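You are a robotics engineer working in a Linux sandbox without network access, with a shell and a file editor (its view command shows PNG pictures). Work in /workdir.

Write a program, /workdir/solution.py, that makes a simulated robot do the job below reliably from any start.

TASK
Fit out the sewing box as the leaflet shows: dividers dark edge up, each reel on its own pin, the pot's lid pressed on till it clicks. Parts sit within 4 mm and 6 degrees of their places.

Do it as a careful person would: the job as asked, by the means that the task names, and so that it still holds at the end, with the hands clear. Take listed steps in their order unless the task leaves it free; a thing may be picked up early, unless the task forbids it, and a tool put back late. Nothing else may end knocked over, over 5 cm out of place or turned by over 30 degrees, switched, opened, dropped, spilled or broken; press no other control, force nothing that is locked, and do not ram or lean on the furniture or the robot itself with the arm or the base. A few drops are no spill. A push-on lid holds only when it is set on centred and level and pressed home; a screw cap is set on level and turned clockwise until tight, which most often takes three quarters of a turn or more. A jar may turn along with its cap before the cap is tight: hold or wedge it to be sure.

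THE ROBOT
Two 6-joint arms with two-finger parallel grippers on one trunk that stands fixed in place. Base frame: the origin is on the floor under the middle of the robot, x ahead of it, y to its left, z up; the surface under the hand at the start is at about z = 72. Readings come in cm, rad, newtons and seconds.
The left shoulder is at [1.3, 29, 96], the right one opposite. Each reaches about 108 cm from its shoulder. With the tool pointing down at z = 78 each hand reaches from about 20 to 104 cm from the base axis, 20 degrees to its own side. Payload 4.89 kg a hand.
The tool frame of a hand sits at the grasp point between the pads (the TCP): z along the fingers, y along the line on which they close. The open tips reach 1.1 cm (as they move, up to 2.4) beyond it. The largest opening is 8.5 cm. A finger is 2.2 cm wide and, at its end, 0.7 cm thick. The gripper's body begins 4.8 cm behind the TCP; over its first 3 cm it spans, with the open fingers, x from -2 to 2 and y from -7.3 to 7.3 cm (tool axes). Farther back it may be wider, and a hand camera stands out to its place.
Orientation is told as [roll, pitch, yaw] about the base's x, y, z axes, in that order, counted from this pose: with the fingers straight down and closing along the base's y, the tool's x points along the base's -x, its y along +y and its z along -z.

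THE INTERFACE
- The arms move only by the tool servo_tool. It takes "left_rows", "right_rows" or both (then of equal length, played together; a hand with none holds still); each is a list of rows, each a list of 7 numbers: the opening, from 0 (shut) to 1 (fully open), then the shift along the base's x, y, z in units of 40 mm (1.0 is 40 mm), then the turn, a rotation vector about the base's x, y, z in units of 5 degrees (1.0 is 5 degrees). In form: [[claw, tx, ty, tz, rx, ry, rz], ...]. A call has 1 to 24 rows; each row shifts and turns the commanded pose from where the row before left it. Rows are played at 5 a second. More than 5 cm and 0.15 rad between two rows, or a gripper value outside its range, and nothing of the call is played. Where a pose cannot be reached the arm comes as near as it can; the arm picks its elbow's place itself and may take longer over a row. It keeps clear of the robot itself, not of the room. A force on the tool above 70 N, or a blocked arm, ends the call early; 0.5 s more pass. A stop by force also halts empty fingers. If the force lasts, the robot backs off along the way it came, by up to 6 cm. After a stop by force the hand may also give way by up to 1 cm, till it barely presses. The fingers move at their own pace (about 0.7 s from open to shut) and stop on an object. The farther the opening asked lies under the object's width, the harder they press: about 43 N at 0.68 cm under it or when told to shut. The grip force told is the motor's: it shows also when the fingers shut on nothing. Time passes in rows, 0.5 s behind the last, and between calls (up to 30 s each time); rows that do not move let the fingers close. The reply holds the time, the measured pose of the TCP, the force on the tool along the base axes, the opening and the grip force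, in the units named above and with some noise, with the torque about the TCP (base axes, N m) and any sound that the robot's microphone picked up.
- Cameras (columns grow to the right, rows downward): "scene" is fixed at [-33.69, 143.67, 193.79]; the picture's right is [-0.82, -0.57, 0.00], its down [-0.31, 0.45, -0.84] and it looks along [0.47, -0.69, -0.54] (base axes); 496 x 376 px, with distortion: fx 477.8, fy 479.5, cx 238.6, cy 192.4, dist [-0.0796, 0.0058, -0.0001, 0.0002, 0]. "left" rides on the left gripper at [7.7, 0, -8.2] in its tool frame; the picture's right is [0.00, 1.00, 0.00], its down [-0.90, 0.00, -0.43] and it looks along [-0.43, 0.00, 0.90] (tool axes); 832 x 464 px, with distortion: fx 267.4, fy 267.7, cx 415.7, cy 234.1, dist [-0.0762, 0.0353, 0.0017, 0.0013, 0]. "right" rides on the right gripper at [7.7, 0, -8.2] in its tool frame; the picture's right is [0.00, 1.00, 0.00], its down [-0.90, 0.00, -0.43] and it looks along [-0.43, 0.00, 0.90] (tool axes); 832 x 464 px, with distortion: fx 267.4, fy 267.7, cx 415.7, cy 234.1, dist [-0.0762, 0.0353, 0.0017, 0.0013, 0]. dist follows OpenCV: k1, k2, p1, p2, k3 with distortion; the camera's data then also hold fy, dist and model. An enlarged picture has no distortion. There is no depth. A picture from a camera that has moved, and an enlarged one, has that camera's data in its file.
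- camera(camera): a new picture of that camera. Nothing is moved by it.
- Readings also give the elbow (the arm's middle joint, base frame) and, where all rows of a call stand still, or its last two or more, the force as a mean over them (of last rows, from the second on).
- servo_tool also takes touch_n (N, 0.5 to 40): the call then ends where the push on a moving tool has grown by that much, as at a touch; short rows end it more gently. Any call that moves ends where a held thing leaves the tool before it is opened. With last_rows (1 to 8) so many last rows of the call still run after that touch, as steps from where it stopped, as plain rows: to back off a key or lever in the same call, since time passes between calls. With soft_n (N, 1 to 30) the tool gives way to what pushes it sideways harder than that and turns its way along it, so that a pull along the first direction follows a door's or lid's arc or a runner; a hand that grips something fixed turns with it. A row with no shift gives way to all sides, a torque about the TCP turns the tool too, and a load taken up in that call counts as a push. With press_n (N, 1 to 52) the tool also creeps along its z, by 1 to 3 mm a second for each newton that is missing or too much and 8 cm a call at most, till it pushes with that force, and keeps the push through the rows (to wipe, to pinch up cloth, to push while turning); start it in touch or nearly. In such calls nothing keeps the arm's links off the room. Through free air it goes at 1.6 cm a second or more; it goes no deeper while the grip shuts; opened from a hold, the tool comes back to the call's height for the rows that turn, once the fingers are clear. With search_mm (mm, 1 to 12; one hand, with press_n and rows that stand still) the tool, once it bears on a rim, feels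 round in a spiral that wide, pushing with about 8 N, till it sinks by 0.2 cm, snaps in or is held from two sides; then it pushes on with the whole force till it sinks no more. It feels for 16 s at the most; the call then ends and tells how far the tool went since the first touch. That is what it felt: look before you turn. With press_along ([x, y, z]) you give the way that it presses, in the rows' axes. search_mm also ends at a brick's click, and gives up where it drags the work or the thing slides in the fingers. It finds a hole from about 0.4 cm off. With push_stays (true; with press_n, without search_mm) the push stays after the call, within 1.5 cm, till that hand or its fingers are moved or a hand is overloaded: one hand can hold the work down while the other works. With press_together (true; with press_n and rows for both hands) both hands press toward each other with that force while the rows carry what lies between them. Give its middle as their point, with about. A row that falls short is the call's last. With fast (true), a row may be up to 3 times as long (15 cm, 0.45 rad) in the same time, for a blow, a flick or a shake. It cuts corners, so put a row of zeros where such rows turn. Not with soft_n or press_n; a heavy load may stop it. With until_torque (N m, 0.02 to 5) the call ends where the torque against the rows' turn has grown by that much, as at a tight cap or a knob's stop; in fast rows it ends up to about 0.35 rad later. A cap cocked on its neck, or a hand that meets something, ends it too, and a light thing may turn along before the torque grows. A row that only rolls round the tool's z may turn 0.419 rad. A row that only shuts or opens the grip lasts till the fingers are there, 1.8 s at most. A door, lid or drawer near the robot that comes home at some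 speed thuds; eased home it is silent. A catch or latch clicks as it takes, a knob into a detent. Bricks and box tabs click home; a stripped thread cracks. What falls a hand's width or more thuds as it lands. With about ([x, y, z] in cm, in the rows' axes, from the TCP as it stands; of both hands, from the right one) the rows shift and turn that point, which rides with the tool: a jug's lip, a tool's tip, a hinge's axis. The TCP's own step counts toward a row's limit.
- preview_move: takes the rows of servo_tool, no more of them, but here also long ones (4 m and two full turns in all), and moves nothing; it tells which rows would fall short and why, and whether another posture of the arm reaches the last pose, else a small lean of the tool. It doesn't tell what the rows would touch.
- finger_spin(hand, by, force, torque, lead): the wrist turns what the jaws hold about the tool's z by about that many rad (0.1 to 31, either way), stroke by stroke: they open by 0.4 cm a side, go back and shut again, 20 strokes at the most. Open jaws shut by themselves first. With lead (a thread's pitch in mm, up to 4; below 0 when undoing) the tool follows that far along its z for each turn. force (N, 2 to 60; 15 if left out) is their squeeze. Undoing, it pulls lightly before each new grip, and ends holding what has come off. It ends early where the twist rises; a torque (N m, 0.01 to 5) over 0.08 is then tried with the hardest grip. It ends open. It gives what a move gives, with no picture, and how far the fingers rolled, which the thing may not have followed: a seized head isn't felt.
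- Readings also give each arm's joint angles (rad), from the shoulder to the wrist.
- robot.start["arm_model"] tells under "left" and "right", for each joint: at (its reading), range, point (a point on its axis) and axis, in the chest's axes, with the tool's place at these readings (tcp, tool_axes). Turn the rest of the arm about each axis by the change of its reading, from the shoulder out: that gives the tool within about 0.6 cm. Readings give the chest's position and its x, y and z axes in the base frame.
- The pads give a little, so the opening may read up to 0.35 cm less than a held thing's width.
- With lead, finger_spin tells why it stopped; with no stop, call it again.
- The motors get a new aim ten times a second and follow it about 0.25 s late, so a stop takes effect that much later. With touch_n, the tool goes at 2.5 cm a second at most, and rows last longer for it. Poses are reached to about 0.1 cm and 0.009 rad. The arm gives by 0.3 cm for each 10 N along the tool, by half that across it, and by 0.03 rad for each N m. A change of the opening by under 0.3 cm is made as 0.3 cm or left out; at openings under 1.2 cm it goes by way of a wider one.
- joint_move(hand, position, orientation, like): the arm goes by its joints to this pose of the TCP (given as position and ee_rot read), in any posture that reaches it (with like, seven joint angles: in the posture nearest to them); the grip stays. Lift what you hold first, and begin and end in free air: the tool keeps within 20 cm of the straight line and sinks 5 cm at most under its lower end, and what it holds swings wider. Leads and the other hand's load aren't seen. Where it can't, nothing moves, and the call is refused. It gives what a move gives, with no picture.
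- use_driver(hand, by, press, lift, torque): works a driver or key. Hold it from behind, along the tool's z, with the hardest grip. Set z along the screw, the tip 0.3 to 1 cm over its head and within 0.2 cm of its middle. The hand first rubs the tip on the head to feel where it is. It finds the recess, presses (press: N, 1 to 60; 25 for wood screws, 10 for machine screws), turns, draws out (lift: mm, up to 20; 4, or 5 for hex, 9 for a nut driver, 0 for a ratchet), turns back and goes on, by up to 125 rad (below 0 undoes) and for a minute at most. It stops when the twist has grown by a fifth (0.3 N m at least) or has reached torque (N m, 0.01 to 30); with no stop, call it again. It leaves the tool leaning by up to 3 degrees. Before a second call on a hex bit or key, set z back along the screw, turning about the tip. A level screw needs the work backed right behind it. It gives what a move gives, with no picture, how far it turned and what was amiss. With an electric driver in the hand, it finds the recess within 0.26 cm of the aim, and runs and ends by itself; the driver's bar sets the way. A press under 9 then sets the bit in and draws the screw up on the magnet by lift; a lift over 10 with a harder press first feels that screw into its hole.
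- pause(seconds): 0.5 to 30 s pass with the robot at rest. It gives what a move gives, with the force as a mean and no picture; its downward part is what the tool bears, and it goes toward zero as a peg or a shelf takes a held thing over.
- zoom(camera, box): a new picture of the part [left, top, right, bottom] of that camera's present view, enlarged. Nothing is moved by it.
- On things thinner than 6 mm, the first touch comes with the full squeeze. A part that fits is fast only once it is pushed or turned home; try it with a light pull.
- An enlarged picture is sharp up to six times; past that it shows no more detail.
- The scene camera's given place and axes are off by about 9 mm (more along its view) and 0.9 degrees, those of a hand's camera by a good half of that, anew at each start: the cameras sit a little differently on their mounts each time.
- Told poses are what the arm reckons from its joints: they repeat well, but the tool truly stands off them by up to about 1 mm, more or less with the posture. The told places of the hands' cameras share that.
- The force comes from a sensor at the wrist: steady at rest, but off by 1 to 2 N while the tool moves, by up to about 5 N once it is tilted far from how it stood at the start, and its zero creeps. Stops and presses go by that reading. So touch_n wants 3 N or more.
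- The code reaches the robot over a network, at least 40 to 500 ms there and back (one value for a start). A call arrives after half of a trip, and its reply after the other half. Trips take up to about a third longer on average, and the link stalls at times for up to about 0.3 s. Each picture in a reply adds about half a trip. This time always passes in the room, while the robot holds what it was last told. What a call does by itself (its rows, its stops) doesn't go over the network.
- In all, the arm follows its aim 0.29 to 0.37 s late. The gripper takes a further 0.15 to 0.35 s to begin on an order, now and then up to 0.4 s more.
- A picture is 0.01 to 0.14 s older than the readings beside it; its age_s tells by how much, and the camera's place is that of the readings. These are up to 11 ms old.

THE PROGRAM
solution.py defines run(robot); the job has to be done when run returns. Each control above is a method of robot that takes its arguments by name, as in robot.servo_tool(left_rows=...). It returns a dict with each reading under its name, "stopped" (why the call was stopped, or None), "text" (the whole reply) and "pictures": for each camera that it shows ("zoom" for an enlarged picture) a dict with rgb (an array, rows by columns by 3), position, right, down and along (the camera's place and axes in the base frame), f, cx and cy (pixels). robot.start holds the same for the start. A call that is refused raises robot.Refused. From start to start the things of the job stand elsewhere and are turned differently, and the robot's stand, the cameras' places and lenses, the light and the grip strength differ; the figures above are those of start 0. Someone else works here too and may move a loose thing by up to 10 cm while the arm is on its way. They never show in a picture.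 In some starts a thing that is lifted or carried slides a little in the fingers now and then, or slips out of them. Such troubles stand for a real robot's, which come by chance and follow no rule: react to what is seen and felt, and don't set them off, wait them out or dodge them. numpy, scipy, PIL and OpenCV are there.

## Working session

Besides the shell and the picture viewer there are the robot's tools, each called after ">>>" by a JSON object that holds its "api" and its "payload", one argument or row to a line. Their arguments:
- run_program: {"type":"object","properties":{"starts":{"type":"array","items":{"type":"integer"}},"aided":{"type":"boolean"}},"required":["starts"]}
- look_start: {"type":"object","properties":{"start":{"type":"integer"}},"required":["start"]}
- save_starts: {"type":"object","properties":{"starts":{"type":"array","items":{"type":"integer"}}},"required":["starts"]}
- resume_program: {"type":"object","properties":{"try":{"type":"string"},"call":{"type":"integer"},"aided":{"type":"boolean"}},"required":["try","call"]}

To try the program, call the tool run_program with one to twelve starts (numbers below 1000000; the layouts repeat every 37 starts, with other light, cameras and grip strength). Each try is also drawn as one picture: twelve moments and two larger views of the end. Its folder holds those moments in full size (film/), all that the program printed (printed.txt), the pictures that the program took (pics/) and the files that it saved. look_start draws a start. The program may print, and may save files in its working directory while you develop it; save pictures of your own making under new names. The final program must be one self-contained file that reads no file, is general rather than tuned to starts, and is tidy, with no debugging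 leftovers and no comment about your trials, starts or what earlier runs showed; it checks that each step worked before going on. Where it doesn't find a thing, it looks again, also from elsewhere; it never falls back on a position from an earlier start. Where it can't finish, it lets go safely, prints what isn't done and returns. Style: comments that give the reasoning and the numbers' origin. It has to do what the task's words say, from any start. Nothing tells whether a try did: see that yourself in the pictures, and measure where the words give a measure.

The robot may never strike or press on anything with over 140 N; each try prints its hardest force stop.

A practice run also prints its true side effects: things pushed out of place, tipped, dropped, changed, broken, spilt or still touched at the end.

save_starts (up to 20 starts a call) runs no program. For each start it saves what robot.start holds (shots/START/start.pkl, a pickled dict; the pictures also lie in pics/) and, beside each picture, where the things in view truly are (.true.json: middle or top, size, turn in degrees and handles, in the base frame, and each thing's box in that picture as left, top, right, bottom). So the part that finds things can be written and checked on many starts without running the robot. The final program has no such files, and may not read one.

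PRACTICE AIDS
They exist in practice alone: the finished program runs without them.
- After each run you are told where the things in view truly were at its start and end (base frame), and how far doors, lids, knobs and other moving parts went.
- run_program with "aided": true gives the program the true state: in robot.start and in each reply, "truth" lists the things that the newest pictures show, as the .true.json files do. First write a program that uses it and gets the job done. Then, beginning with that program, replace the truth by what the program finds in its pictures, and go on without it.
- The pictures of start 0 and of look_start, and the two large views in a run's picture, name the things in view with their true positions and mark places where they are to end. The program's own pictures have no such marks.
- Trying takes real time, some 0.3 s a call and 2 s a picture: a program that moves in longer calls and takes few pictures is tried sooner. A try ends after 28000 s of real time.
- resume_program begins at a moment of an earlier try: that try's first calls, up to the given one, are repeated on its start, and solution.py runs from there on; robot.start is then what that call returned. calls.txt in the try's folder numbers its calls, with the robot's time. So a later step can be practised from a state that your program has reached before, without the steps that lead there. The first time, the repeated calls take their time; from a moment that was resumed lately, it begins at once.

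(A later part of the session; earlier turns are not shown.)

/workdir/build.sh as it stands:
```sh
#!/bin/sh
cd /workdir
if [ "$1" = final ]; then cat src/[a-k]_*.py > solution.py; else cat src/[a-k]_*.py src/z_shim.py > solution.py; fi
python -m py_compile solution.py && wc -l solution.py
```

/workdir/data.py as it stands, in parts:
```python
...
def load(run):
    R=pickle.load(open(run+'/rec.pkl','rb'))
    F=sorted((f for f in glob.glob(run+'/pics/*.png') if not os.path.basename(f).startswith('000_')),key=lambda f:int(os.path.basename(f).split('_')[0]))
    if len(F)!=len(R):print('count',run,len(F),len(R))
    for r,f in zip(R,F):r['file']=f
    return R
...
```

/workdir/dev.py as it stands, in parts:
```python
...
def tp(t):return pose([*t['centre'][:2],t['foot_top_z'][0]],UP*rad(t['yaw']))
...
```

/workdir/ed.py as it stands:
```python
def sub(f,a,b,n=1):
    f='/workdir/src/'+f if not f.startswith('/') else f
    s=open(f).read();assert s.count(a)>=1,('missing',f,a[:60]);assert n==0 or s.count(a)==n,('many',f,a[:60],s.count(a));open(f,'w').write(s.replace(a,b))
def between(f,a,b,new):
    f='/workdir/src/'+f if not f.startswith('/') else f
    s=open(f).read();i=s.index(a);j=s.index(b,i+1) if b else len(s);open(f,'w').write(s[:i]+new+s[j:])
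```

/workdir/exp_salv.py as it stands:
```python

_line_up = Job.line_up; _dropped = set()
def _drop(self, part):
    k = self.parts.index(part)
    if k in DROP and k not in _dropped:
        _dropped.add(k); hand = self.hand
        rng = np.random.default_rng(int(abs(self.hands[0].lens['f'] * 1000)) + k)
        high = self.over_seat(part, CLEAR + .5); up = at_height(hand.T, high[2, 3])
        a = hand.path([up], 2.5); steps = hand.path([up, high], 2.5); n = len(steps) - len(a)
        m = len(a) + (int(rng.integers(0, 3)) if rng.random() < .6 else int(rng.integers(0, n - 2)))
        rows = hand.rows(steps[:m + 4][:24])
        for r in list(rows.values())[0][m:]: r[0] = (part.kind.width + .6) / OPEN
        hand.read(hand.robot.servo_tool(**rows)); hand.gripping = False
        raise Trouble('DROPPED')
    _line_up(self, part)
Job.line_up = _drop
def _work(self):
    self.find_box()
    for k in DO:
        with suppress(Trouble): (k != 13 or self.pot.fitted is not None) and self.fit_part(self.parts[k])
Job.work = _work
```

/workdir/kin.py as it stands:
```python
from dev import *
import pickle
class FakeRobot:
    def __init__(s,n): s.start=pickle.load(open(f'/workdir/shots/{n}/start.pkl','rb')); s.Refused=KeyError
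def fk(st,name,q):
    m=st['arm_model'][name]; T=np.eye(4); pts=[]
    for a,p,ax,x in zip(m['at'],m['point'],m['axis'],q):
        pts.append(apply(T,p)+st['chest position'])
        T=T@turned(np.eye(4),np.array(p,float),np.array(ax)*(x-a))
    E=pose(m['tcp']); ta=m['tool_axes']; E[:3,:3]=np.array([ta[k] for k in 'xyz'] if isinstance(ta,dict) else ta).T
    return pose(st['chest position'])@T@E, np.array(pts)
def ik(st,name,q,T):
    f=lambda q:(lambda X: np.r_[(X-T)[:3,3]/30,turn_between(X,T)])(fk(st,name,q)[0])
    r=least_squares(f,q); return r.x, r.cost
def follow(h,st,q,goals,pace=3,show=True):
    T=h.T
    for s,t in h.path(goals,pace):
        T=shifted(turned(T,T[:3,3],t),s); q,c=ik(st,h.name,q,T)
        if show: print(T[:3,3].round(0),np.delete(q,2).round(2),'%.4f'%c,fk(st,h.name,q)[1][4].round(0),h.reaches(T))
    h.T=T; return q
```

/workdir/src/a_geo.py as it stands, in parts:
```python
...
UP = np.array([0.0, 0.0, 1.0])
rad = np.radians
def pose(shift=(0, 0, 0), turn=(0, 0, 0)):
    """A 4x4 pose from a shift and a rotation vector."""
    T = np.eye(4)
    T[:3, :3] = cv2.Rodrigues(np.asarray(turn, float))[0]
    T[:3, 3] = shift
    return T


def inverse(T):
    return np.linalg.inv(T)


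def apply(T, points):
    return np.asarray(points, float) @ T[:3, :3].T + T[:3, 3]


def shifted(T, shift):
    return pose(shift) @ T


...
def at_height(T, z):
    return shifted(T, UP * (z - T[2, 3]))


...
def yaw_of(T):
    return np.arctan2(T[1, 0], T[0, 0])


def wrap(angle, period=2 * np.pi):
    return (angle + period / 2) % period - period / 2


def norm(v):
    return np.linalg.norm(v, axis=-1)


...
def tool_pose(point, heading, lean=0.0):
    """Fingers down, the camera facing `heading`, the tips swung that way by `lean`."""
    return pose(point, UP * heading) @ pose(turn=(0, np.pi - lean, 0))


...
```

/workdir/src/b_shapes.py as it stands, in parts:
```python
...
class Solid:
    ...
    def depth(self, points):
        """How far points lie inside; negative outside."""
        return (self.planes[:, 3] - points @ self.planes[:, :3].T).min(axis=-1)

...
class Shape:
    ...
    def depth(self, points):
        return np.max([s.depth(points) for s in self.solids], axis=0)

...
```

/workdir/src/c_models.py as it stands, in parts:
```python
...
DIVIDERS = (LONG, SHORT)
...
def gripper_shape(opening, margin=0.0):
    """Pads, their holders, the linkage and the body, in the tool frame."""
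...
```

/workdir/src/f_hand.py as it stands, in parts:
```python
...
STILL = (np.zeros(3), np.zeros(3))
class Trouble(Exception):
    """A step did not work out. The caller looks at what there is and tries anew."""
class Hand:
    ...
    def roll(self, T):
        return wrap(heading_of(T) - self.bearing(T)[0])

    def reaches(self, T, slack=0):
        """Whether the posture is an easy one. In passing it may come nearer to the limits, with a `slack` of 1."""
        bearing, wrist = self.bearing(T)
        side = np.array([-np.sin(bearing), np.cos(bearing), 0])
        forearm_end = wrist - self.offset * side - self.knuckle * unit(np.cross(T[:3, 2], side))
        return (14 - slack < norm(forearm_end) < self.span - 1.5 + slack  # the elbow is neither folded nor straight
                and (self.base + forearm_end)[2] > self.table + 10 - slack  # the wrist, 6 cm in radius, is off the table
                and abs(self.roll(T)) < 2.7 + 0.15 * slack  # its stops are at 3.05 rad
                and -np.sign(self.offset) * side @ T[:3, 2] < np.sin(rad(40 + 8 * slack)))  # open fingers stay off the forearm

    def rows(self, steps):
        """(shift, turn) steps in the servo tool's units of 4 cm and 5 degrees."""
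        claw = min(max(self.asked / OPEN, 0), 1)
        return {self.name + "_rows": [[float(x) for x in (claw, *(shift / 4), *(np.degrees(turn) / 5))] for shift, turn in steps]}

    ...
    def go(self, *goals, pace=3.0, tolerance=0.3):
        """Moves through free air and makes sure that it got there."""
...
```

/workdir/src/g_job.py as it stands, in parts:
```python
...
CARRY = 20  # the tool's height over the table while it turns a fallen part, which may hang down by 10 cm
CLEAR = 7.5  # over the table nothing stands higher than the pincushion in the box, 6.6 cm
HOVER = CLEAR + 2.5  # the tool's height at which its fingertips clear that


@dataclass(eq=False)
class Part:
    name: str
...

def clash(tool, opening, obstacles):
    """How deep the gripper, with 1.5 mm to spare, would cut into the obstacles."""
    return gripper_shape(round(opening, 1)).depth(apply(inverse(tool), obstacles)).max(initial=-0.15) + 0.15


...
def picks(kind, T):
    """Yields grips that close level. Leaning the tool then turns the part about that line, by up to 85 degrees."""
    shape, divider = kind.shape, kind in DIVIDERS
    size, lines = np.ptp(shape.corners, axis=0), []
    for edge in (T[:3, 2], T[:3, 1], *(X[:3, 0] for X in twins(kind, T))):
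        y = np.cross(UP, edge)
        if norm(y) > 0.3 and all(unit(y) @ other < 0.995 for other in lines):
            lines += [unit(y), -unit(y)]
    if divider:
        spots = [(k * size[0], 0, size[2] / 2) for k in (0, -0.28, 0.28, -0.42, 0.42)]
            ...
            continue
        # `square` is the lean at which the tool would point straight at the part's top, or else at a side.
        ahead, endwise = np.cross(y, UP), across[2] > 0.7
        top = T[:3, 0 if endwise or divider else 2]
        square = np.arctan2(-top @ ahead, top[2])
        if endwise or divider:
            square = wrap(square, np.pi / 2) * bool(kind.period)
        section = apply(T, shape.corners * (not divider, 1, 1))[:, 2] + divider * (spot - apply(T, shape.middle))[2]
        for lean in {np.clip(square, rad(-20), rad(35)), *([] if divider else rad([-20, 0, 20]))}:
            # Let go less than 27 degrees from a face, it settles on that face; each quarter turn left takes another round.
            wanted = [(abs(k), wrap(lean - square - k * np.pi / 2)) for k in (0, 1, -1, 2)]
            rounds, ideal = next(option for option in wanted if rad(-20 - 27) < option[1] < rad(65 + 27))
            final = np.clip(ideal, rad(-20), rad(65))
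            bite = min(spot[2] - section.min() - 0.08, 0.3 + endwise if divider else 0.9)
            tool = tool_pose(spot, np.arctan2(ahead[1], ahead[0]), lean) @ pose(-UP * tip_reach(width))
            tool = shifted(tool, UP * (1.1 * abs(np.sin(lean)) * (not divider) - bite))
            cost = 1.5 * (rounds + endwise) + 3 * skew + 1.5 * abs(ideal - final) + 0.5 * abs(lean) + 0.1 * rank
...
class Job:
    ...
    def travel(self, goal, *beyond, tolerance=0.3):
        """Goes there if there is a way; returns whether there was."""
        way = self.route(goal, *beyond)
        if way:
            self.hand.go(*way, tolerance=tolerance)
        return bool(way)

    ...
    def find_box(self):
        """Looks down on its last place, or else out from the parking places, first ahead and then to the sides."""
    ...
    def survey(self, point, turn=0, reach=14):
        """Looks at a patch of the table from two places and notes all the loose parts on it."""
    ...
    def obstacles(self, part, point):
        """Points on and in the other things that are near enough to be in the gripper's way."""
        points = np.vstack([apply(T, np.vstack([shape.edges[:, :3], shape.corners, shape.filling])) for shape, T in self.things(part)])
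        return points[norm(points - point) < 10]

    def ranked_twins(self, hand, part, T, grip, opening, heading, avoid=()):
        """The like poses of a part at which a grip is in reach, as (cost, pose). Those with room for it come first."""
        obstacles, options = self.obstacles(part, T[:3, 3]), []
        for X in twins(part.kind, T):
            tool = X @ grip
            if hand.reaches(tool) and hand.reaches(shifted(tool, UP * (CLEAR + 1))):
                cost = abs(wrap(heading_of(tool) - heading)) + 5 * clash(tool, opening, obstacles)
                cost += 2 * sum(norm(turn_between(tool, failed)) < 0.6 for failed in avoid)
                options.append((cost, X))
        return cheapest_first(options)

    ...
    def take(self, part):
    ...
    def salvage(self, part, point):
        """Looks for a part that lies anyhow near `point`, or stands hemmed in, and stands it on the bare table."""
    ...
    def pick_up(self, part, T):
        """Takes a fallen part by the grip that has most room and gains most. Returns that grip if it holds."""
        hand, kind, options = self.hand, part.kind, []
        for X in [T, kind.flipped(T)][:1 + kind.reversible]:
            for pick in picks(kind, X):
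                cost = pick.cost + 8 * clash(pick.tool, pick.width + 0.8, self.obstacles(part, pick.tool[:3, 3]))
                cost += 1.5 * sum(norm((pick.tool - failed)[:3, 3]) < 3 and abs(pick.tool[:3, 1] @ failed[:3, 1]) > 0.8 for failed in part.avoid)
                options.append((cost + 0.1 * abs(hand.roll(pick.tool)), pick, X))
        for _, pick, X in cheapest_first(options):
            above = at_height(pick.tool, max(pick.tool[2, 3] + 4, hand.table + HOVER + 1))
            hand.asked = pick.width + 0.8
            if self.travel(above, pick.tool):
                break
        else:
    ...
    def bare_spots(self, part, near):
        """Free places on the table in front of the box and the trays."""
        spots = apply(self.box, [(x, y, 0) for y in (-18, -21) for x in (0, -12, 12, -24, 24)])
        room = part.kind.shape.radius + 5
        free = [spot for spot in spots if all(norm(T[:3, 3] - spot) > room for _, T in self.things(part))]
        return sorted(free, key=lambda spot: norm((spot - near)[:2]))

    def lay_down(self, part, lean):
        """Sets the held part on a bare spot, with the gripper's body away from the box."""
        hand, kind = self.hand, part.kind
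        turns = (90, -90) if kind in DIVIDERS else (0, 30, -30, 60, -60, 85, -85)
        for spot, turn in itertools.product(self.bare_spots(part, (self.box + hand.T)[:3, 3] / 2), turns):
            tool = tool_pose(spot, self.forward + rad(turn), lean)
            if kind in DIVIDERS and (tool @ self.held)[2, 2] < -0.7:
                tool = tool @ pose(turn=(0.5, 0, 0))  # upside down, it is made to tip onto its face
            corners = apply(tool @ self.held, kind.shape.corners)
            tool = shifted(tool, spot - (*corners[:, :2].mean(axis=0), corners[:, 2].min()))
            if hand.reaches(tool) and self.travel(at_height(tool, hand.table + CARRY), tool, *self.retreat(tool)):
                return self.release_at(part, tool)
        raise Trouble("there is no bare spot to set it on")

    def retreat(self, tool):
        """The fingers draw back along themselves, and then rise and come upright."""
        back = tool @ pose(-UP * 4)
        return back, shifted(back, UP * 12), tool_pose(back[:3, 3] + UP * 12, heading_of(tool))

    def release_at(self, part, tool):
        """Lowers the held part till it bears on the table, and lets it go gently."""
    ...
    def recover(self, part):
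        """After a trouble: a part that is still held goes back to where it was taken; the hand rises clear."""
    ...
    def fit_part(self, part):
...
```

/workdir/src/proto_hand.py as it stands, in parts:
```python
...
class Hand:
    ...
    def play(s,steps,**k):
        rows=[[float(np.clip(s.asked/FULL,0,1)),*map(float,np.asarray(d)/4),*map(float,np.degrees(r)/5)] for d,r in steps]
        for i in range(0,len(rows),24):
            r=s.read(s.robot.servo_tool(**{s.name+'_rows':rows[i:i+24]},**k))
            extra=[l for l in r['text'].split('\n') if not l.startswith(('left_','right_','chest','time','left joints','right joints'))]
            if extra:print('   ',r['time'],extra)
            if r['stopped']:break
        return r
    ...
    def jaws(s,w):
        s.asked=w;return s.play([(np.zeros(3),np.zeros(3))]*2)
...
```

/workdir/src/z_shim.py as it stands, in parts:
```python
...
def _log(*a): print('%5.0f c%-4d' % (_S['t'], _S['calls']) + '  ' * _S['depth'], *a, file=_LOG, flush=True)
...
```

View /workdir/pics/a.png

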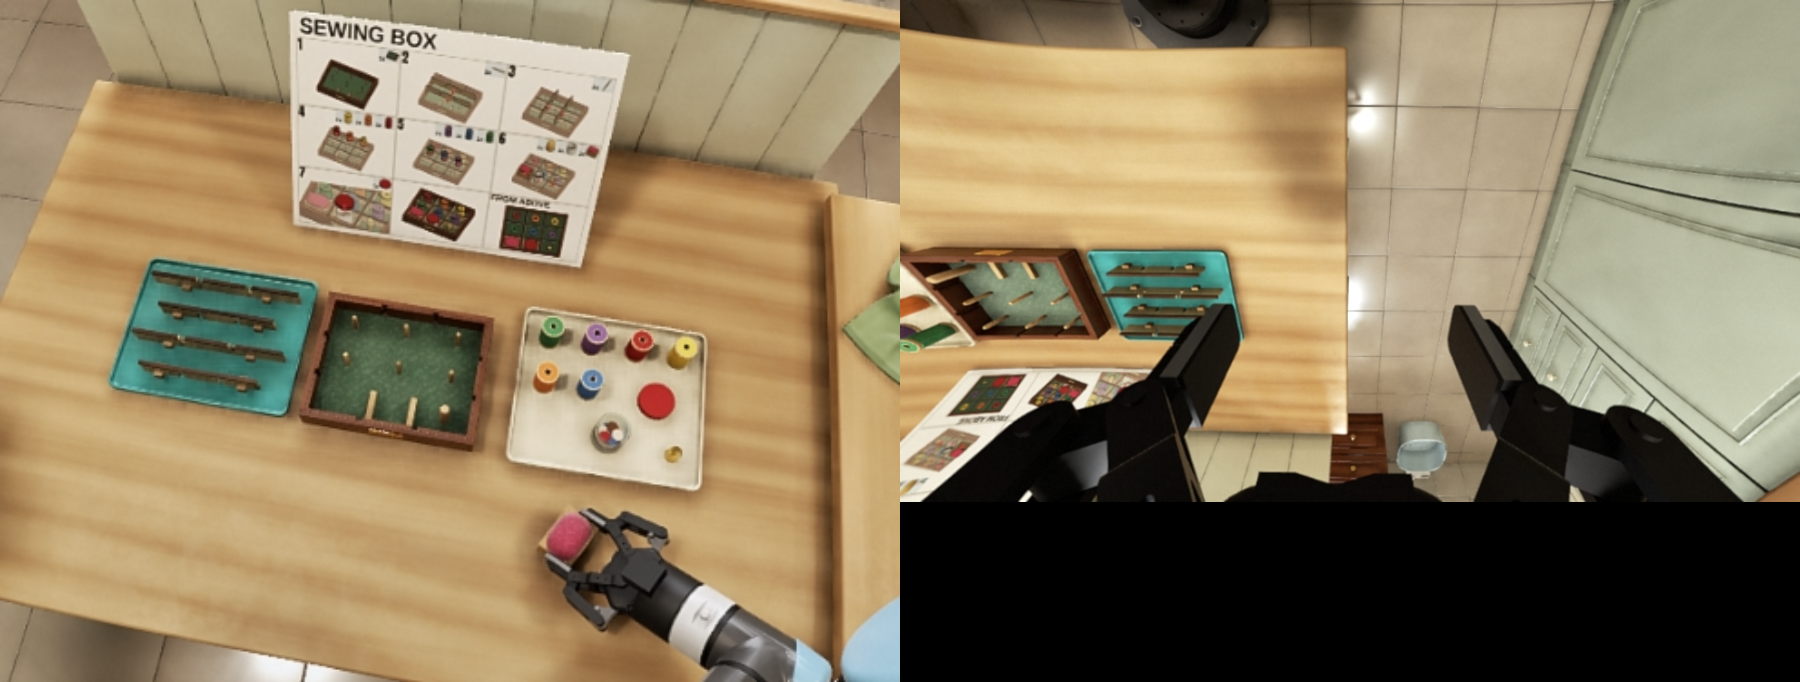

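```bash
cd /workdir && cat > solution.py <<'E'
import numpy as np
def run(robot):
    claw=1.0
    r=robot.servo_tool(right_rows=[[claw,0,0,0,0,0,0]]*3)
    for k in range(16):
        r=robot.servo_tool(right_rows=[[claw,0,0,-0.03,0,0,0],[claw,0,0,0,0,0,0],[claw,0,0,0,0,0,0]])
        print(k,r['right_position'],r['right_joint angles'],r['right_wrist_force'],r['stopped'])
        if r['stopped']: break
E
```

```text
(no output)
```

>>> {"api": "resume_program", "payload": {
  "try": "025_start9",
  "call": 94
}}

```text
start 9: the program ran to its end; ended at 246 s after 17 calls; force stops 0; side effects: none; picture: runs/028_start9/film.png
truly, at the start (base frame, cm): sewing box middle [67.6, -9.5, 74.7], turned -90.0 degrees; long divider middle [66.8, 16.5, 73.9], turned -90.0 degrees; short divider middle [62.4, 16.5, 73.9], turned -90.0 degrees; long divider middle [75.6, 16.5, 73.9], turned -90.0 degrees; short divider middle [71.2, 16.5, 73.9], turned -90.0 degrees; red cotton reel middle [76.0, -40.5, 74.7], turned -90.0 degrees; orange cotton reel middle [69.5, -28.7, 74.7], turned -90.0 degrees; yellow cotton reel middle [76.0, -46.3, 74.7], turned -90.0 degrees; green cotton reel middle [76.0, -28.7, 74.7], turned -90.0 degrees; blue cotton reel middle [69.5, -34.5, 74.7], turned -90.0 degrees; purple cotton reel middle [76.0, -34.5, 74.7], turned -90.0 degrees; pincushion block middle [62.6, -30.5, 75.3], turned -90.0 degrees; button pot middle [62.6, -39.5, 74.6], turned -90.0 degrees; brass thimble middle [62.4, -46.3, 73.6], turned -90.0 degrees; button pot lid middle [69.3, -43.7, 73.1], turned -90.0 degrees; notions tray middle [69.0, -37.5, 72.8], turned -90.0 degrees
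truly, at the end (base frame, cm): sewing box middle [67.6, -9.5, 74.7], turned -90.0 degrees; long divider middle [66.8, 16.5, 73.9], turned -90.0 degrees; short divider middle [62.4, 16.5, 73.9], turned -90.0 degrees; long divider middle [75.6, 16.5, 73.9], turned -90.0 degrees; short divider middle [71.2, 16.5, 73.9], turned -90.0 degrees; red cotton reel middle [76.0, -40.5, 74.7], turned -90.0 degrees; orange cotton reel middle [69.5, -28.7, 74.7], turned -90.0 degrees; yellow cotton reel middle [76.0, -46.3, 74.7], turned -90.0 degrees; green cotton reel middle [76.0, -28.7, 74.7], turned -90.0 degrees; blue cotton reel middle [69.5, -34.5, 74.7], turned -90.0 degrees; purple cotton reel middle [76.0, -34.5, 74.7], turned -90.0 degrees; pincushion block middle [48.5, -33.8, 74.8], turned -29.0 degrees; button pot middle [63.4, -37.7, 74.6], turned -84.0 degrees; brass thimble middle [62.4, -46.3, 73.6], turned -90.0 degrees; button pot lid middle [69.3, -43.7, 73.1], turned -90.0 degrees; notions tray middle [69.0, -37.5, 72.8], turned -90.0 degrees
0 [48.8, -34.37, 77.0] [-0.75, 0.618, 0.0, 2.594, 2.77, 0.489, -2.058] [4.6, -0.6, -0.2] None
1 [48.8, -34.37, 76.9] [-0.75, 0.623, 0.0, 2.594, 2.773, 0.489, -2.058] [5.0, -0.1, -0.3] None
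2 [48.81, -34.45, 76.72] [-0.752, 0.628, 0.0, 2.59, 2.775, 0.489, -2.063] [4.8, -0.5, -0.5] None
3 [48.8, -34.46, 76.64] [-0.752, 0.634, 0.0, 2.59, 2.779, 0.489, -2.063] [4.5, -0.4, -0.7] None
4 [48.81, -34.47, 76.51] [-0.752, 0.637, 0.0, 2.59, 2.782, 0.489, -2.063] [4.6, -0.4, -0.8] None
5 [48.79, -34.44, 76.4] [-0.752, 0.646, 0.0, 2.588, 2.789, 0.489, -2.063] [5.1, -0.5, -0.7] None
6 [48.79, -34.44, 76.27] [-0.752, 0.648, 0.0, 2.59, 2.796, 0.49, -2.058] [5.3, -1.0, -0.5] None
7 [48.75, -34.44, 76.21] [-0.75, 0.649, 0.0, 2.59, 2.805, 0.496, -2.054] [5.6, -2.1, 1.7] None
8 [48.77, -34.44, 76.13] [-0.749, 0.651, 0.0, 2.59, 2.817, 0.499, -2.044] [6.2, 1.1, 4.5] None
9 [48.77, -34.39, 76.06] [-0.745, 0.653, 0.0, 2.592, 2.831, 0.504, -2.033] [6.8, 2.7, 6.9] None
10 [48.81, -34.38, 75.95] [-0.742, 0.656, 0.0, 2.592, 2.848, 0.51, -2.019] [7.8, 4.2, 10.0] None
11 [48.79, -34.36, 75.9] [-0.74, 0.656, 0.0, 2.592, 2.859, 0.513, -2.011] [8.1, 5.3, 12.0] None
12 [48.81, -34.35, 75.86] [-0.738, 0.658, 0.0, 2.592, 2.868, 0.515, -2.004] [7.9, 5.5, 13.3] None
13 [48.82, -34.35, 75.82] [-0.737, 0.658, 0.0, 2.592, 2.875, 0.52, -1.998] [10.6, 7.3, 16.1] None
14 [48.84, -34.34, 75.73] [-0.735, 0.661, 0.0, 2.594, 2.889, 0.524, -1.986] [11.0, 7.6, 17.8] None
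15 [48.85, -34.34, 75.68] [-0.733, 0.663, 0.0, 2.594, 2.899, 0.527, -1.977] [11.9, 9.1, 20.3] None
```

```bash
cd /workdir && cp final_026.py solution.py && cat > k3.py <<'E'
from kin import *
R=FakeRobot(9);st=R.start
Q=[[-0.752, 0.637, 0.0, 2.59, 2.782, 0.489, -2.063],[-0.752, 0.648, 0.0, 2.59, 2.796, 0.49, -2.058],[-0.749, 0.651, 0.0, 2.59, 2.817, 0.499, -2.044],[-0.74, 0.656, 0.0, 2.592, 2.859, 0.513, -2.011],[-0.733, 0.663, 0.0, 2.594, 2.899, 0.527, -1.977]]
for q in Q:
    T,p=fk(st,'right',q)
    print([round(float((T[:3,3]-d*T[:3,2])[2]),2) for d in (0,4,8,12,16,20,24,30)],p[4:6,2], (T[:3,3]-24*T[:3,2]))
E
python k3.py; grep -v "^ *#" src/c_models.py | grep -n "gripper_shape" 
```

```text
[76.54, 78.24, 79.93, 81.63, 83.33, 85.02, 86.72, 89.26] [91.113 91.11 ] [ 37.853 -53.193  86.718]
[76.3, 78.0, 79.7, 81.4, 83.1, 84.8, 86.5, 89.06] [90.872 90.869] [ 37.822 -53.164  86.504]
[76.13, 77.88, 79.62, 81.37, 83.11, 84.86, 86.6, 89.22] [90.806 90.804] [ 37.9   -53.111  86.6  ]
[75.92, 77.73, 79.55, 81.37, 83.18, 85.0, 86.82, 89.54] [90.705 90.703] [ 38.024 -52.849  86.816]
[75.65, 77.54, 79.42, 81.31, 83.19, 85.07, 86.96, 89.78] [90.562 90.56 ] [ 38.098 -52.625  86.958]
134:def gripper_shape(opening, margin=0.0):
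```

```bash
cd /workdir && cat > k3.py <<'E'
from kin import *
M=[]
for n in range(37):
    R=FakeRobot(n)
    for s in('left','right'):M.append(Hand(R,s).mount[:3,3])
M=np.array(M);print(M.min(0),M.max(0),M.mean(0))
E
python k3.py; cat mk.sh exp_drop.py ed.py
```

```text
[ 7.594 -0.15  -8.176] [ 7.76   0.112 -7.905] [ 7.695 -0.027 -8.073]
#!/bin/sh
cd /workdir; ./build.sh && cat exp_salv.py >> solution.py && echo "$1" >> solution.py

def _work(self):
    self.find_box()
    rng = np.random.default_rng(int(abs(self.hands[0].lens['f'] * 1000 + self.box[0, 3] * 100)))
    for k, part in enumerate(self.parts):
        if part.kind is POT or k in SKIP: continue
        if k in FIT: self.fit_part(part); continue
        self.part = part
        try:
            if k in (0, 4): self.find(part, None)
            if part.pose is None: continue
            self.take(part); hand = self.hand
            high = self.over_seat(part, CLEAR + .5); up = at_height(hand.T, high[2, 3])
            a = hand.path([up], 2.5); steps = hand.path([up, high], 2.5); n = len(steps) - len(a)
            m = len(a) + (int(rng.integers(-1, 2)) if rng.random() < .5 else int(rng.integers(0, n - 2)))
            rows = hand.rows(steps[:m + 5][:24])
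            for r in list(rows.values())[0][m:]: r[0] = (part.kind.width + .6) / OPEN
            hand.read(hand.robot.servo_tool(**rows)); self.held = None; hand.jaws(OPEN)
            point = hand.T[:3, 3] - 2 * steps[-1][0]; point[2] = hand.table + 2
            d = 30
            for turn, lean in ((0, 0), (60, 35), (-60, 35)):
                if self.view_from(point, turn, lean, d): hand.look(point + np.array([(x, y, 0) for x in (-1, 1) for y in (-1, 1)]) @ self.box[:3, :3].T * d * .4, 0)
        except Trouble:
            self.held = None; self.let_go()
Job.work = _work
def sub(f,a,b,n=1):
    f='/workdir/src/'+f if not f.startswith('/') else f
    s=open(f).read();assert s.count(a)>=1,('missing',f,a[:60]);assert n==0 or s.count(a)==n,('many',f,a[:60],s.count(a));open(f,'w').write(s.replace(a,b))
def between(f,a,b,new):
    f='/workdir/src/'+f if not f.startswith('/') else f
    s=open(f).read();i=s.index(a);j=s.index(b,i+1) if b else len(s);open(f,'w').write(s[:i]+new+s[j:])
```

```bash
cd /workdir && cat > e.py <<'E'
from ed import *
sub('f_hand.py','''                and abs(self.roll(T)) < 2.7''','''                and (T @ self.mount)[2, 3] > self.table + 2  # so is the camera, which hangs under a tool that leans forward
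                and abs(self.roll(T)) < 2.7''')
sub('f_hand.py','''    def rows(self, steps):''','''    def clash(self, T, opening, obstacles):
        """How deep the gripper, with 1.5 mm to spare, or the camera, 2 cm in radius, would cut into the obstacles."""
        points = apply(inverse(T), obstacles)
        return np.r_[0, gripper_shape(round(opening, 1)).depth(points) + 0.15, 2 - norm(points - self.mount[:3, 3])].max()

    def rows(self, steps):''')
between('g_job.py','def clash(','@dataclass\nclass Pick','')
sub('g_job.py','5 * clash(tool','5 * hand.clash(tool')
sub('g_job.py','8 * clash(pick','8 * hand.clash(pick')
sub('g_job.py','return points[norm(points - point) < 10]','return points[norm(points - point) < 14]')
sub('g_job.py','by up to 85 degrees','by up to 90 degrees')
between('g_job.py','        for lean in {np.clip(square','            bite = ','''        for lean in {np.clip(square, rad(-25), rad(35)), *([] if divider else rad([-25, 0, 25]))}:
            # Let go less than 27 degrees from a face, it settles on that face; each quarter turn left takes another round.
            wanted = [(abs(k), wrap(lean - square - k * np.pi / 2)) for k in (0, 1, -1, 2)]
            rounds, ideal = next(option for option in wanted if LEANS[0] - rad(27) < option[1] < LEANS[1] + rad(27))
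            final = np.clip(ideal, *LEANS)
''')
sub('g_job.py','''HOVER = CLEAR + 2.5  # the tool's height at which its fingertips clear that
''','''HOVER = CLEAR + 2.5  # the tool's height at which its fingertips clear that
LEANS = rad([-65, 45])  # leaning further back the wrist would meet the table, further forward the camera
''')
between('g_job.py','        for spot, turn in itertools.product(self.bare_spots(part, (self.box + hand.T)','        raise Trouble("there is no bare','''        for spot, turn in itertools.product(self.bare_spots(part, (self.box + hand.T)[:3, 3] / 2), turns):
            tool = tool_pose(spot, self.forward + rad(turn) + np.pi * (lean < rad(-30)), lean)
            if kind in DIVIDERS and (tool @ self.held)[2, 2] < -0.7:
                tool = tool @ pose(turn=(0.5, 0, 0))  # upside down, it is made to tip onto its face
            corners = apply(tool @ self.held, kind.shape.corners)
            tool = shifted(tool, spot - (*corners[:, :2].mean(axis=0), corners[:, 2].min()))
            free = hand.reaches(tool) and not hand.clash(tool, hand.opening, self.obstacles(part, spot))
            if free and self.travel(at_height(tool, hand.table + CARRY), tool, *self.retreat(tool)):
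                return self.release_at(part, tool)
''')
E
python e.py && cat > k3.py <<'E'
from kin import *
# for each layout: how many lay-down poses are in reach at lean -65 and +45
for n in range(37):
    R=FakeRobot(n);t=json.load(open(glob.glob(f'shots/{n}/pics/*scene*.true.json')[0]));t=t if isinstance(t,list) else t.get('things',t)
    b=[x for x in t if x['name']=='sewing box']
    if not b:continue
    B=tp(b[0]);f=yaw_of(B)+np.pi/2;out=[]
    for s in('right','left'):
        h=Hand(R,s)
        for lean in(-65,-45,45):
            c=sum(h.reaches(T) and h.reaches(at_height(T,92)) for sp in apply(B,[(x,y,3.2) for y in(-18,-21) for x in(0,-12,12,-24,24)]) for turn in(0,30,-30,60,-60,85,-85) for T in[tool_pose(sp,f+rad(turn)+np.pi*(lean<-30),rad(lean))])
            out.append(int(c))
    print(n,B[:2,3].round(),out,end=' | ')
E
python k3.py; cat exp_salv.py
```

```text
0 [ 68. -10.] [11, 41, 51, 4, 36, 49] | 1 [ 72. -10.] [10, 40, 50, 2, 36, 50] | 2 [44. 52.] [6, 32, 46, 11, 21, 21] | 3 [ 55. -48.] [8, 24, 29, 8, 34, 48] | 4 [ 51. -44.] [11, 24, 27, 8, 35, 48] | 5 [72.  0.] [5, 35, 48, 6, 37, 51] | 6 [41. 56.] [4, 26, 40, 12, 21, 17] | 7 [44. 51.] [6, 34, 46, 10, 23, 25] | 8 [82. -0.] [4, 33, 47, 4, 34, 48] | 9 [ 68. -10.] [10, 39, 51, 4, 37, 49] | 10 [77. -0.] [6, 36, 50, 5, 36, 49] | 11 [68.  1.] [6, 37, 50, 7, 38, 51] | 12 [76.  1.] [6, 36, 50, 6, 37, 50] | 13 [45. 52.] [6, 36, 48, 10, 22, 24] | 14 [73.  1.] [4, 34, 48, 8, 35, 49] | 15 [44. 52.] [6, 35, 47, 11, 22, 24] | 16 [ 67. -10.] [10, 39, 51, 4, 36, 48] | 17 [77. -6.] [8, 37, 48, 4, 34, 46] | 18 [ 51. -44.] [11, 24, 27, 8, 35, 48] | 19 [72. -6.] [8, 37, 50, 4, 33, 47] | 20 [ 73. -10.] [8, 38, 49, 4, 31, 47] | 21 [ 55. -48.] [8, 26, 31, 10, 40, 52] | 22 [ 77. -10.] [8, 40, 51, 2, 32, 48] | 23 [67. -6.]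 [10, 39, 53, 5, 38, 51] | 24 [82. -6.] [8, 39, 49, 4, 36, 48] | 25 [ 77. -10.] [8, 40, 51, 2, 32, 48] | 26 [ 74. -10.] [9, 40, 50, 2, 34, 49] | 27 [77. -9.] [8, 37, 48, 4, 34, 46] | 28 [ 77. -10.] [9, 39, 51, 2, 33, 48] | 29 [82. -0.] [4, 33, 47, 4, 33, 47] | 30 [ 67. -10.] [10, 39, 50, 3, 35, 49] | 31 [72. -0.] [6, 38, 50, 6, 37, 49] | 32 [72.  0.] [6, 36, 48, 6, 37, 51] | 33 [83.  0.] [7, 35, 47, 4, 34, 48] | 34 [83. -5.] [6, 34, 47, 4, 33, 47] | 35 [79.  0.] [4, 35, 49, 5, 35, 49] | 36 [41. 55.] [4, 32, 44, 10, 21, 21] | 
_line_up = Job.line_up; _dropped = set()
def _drop(self, part):
    k = self.parts.index(part)
    if k in DROP and k not in _dropped:
        _dropped.add(k); hand = self.hand
        rng = np.random.default_rng(int(abs(self.hands[0].lens['f'] * 1000)) + k)
        high = self.over_seat(part, CLEAR + .5); up = at_height(hand.T, high[2, 3])
        a = hand.path([up], 2.5); steps = hand.path([up, high], 2.5); n = len(steps) - len(a)
        m = len(a) + (int(rng.integers(0, 3)) if rng.random() < .6 else int(rng.integers(0, n - 2)))
        rows = hand.rows(steps[:m + 4][:24])
        for r in list(rows.values())[0][m:]: r[0] = (part.kind.width + .6) / OPEN
        hand.read(hand.robot.servo_tool(**rows)); hand.gripping = False
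        raise Trouble('DROPPED')
    _line_up(self, part)
Job.line_up = _drop
def _work(self):
    self.find_box()
    for k in DO:
        with suppress(Trouble): (k != 13 or self.pot.fitted is not None) and self.fit_part(self.parts[k])
Job.work = _work
```

```bash
cd /workdir && cat > e.py <<'E'
from ed import *
sub('g_job.py',"LEANS = rad([-65, 45])  # leaning further back the wrist would meet the table, further forward the camera","LEANS = rad([-50, 45])  # of a tool down at the table: further back the wrist would meet it, further forward the camera")
sub('g_job.py',"rad([-25, 0, 25])","rad([-25, 0, 30])")
sub('g_job.py','by up to 90 degrees','by up to 80 degrees')
E
python e.py; sed -i 's/(-65,-45,45)/(-50,)/' k3.py; python k3.py; cat > exp_tumble.py <<'E'

def _work(self):
    """dev: set parts down in odd attitudes, then record the search's pictures"""
    self.find_box(); rng = np.random.default_rng(int(abs(self.hands[0].lens['f'] * 1000)))
    for K in PRE: self.fit_part(self.parts[K])
    for K, where in PLAN:
        part = self.part = self.parts[K]
        try:
            _find(self, part, False); self.take(part); hand = self.hand
            hand.go(at_height(hand.T, hand.table + 16))
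            for _ in range(30):
                p = apply(self.box, dict(tray=(rng.uniform(15, 24), rng.uniform(-7, 0), 0), table=(rng.uniform(-5, 25), rng.uniform(-20, -15), 0), box=(rng.uniform(-7, 9), rng.uniform(-7, -3), 0))[where])
                g = tool_pose((*p[:2], hand.table + (9 if where == 'table' else 13.5)), self.forward + rng.uniform(-1.5, 1.5), rad(rng.uniform(40, 50)))
                if self.travel(at_height(g, hand.table + 16), g): break
            hand.go(g); self.held = None; hand.jaws(part.kind.width + 1.5); hand.play([STILL] * 5); hand.go(shifted(hand.T, UP * 5))
            part.last = p; _log('! TUMBLED', part.name, where)
            self.survey(part.last, 0, 15); self.salvage(part, part.last)
            if part.pose is None: _log('! LOST'); return
        except Trouble as e:
            print(e); self.recover(part)
Job.work = _work
_find = Job.find
E
./build.sh && cat exp_tumble.py >> solution.py && echo "PRE=range(10);PLAN=[(10,'box'),(10,'tray'),(10,'table'),(10,'box'),(10,'tray')]" >> solution.py
```

```text
0 [ 68. -10.] [38, 28] | 1 [ 72. -10.] [37, 28] | 2 [44. 52.] [30, 18] | 3 [ 55. -48.] [20, 33] | 4 [ 51. -44.] [22, 34] | 5 [72.  0.] [30, 32] | 6 [41. 56.] [26, 18] | 7 [44. 51.] [32, 17] | 8 [82. -0.] [30, 29] | 9 [ 68. -10.] [35, 28] | 10 [77. -0.] [31, 31] | 11 [68.  1.] [33, 31] | 12 [76.  1.] [32, 32] | 13 [45. 52.] [32, 19] | 14 [73.  1.] [28, 32] | 15 [44. 52.] [32, 18] | 16 [ 67. -10.] [37, 29] | 17 [77. -6.] [36, 31] | 18 [ 51. -44.] [22, 34] | 19 [72. -6.] [34, 28] | 20 [ 73. -10.] [34, 26] | 21 [ 55. -48.] [21, 36] | 22 [ 77. -10.] [36, 26] | 23 [67. -6.] [32, 28] | 24 [82. -6.] [35, 32] | 25 [ 77. -10.] [36, 26] | 26 [ 74. -10.] [37, 28] | 27 [77. -9.] [35, 31] | 28 [ 77. -10.] [34, 26] | 29 [82. -0.] [30, 29] | 30 [ 67.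 -10.] [39, 30] | 31 [72. -0.] [33, 33] | 32 [72.  0.] [32, 33] | 33 [83.  0.] [31, 31] | 34 [83. -5.] [30, 29] | 35 [79.  0.] [30, 30] | 36 [41. 55.] [30, 16] | 1838 solution.py
```

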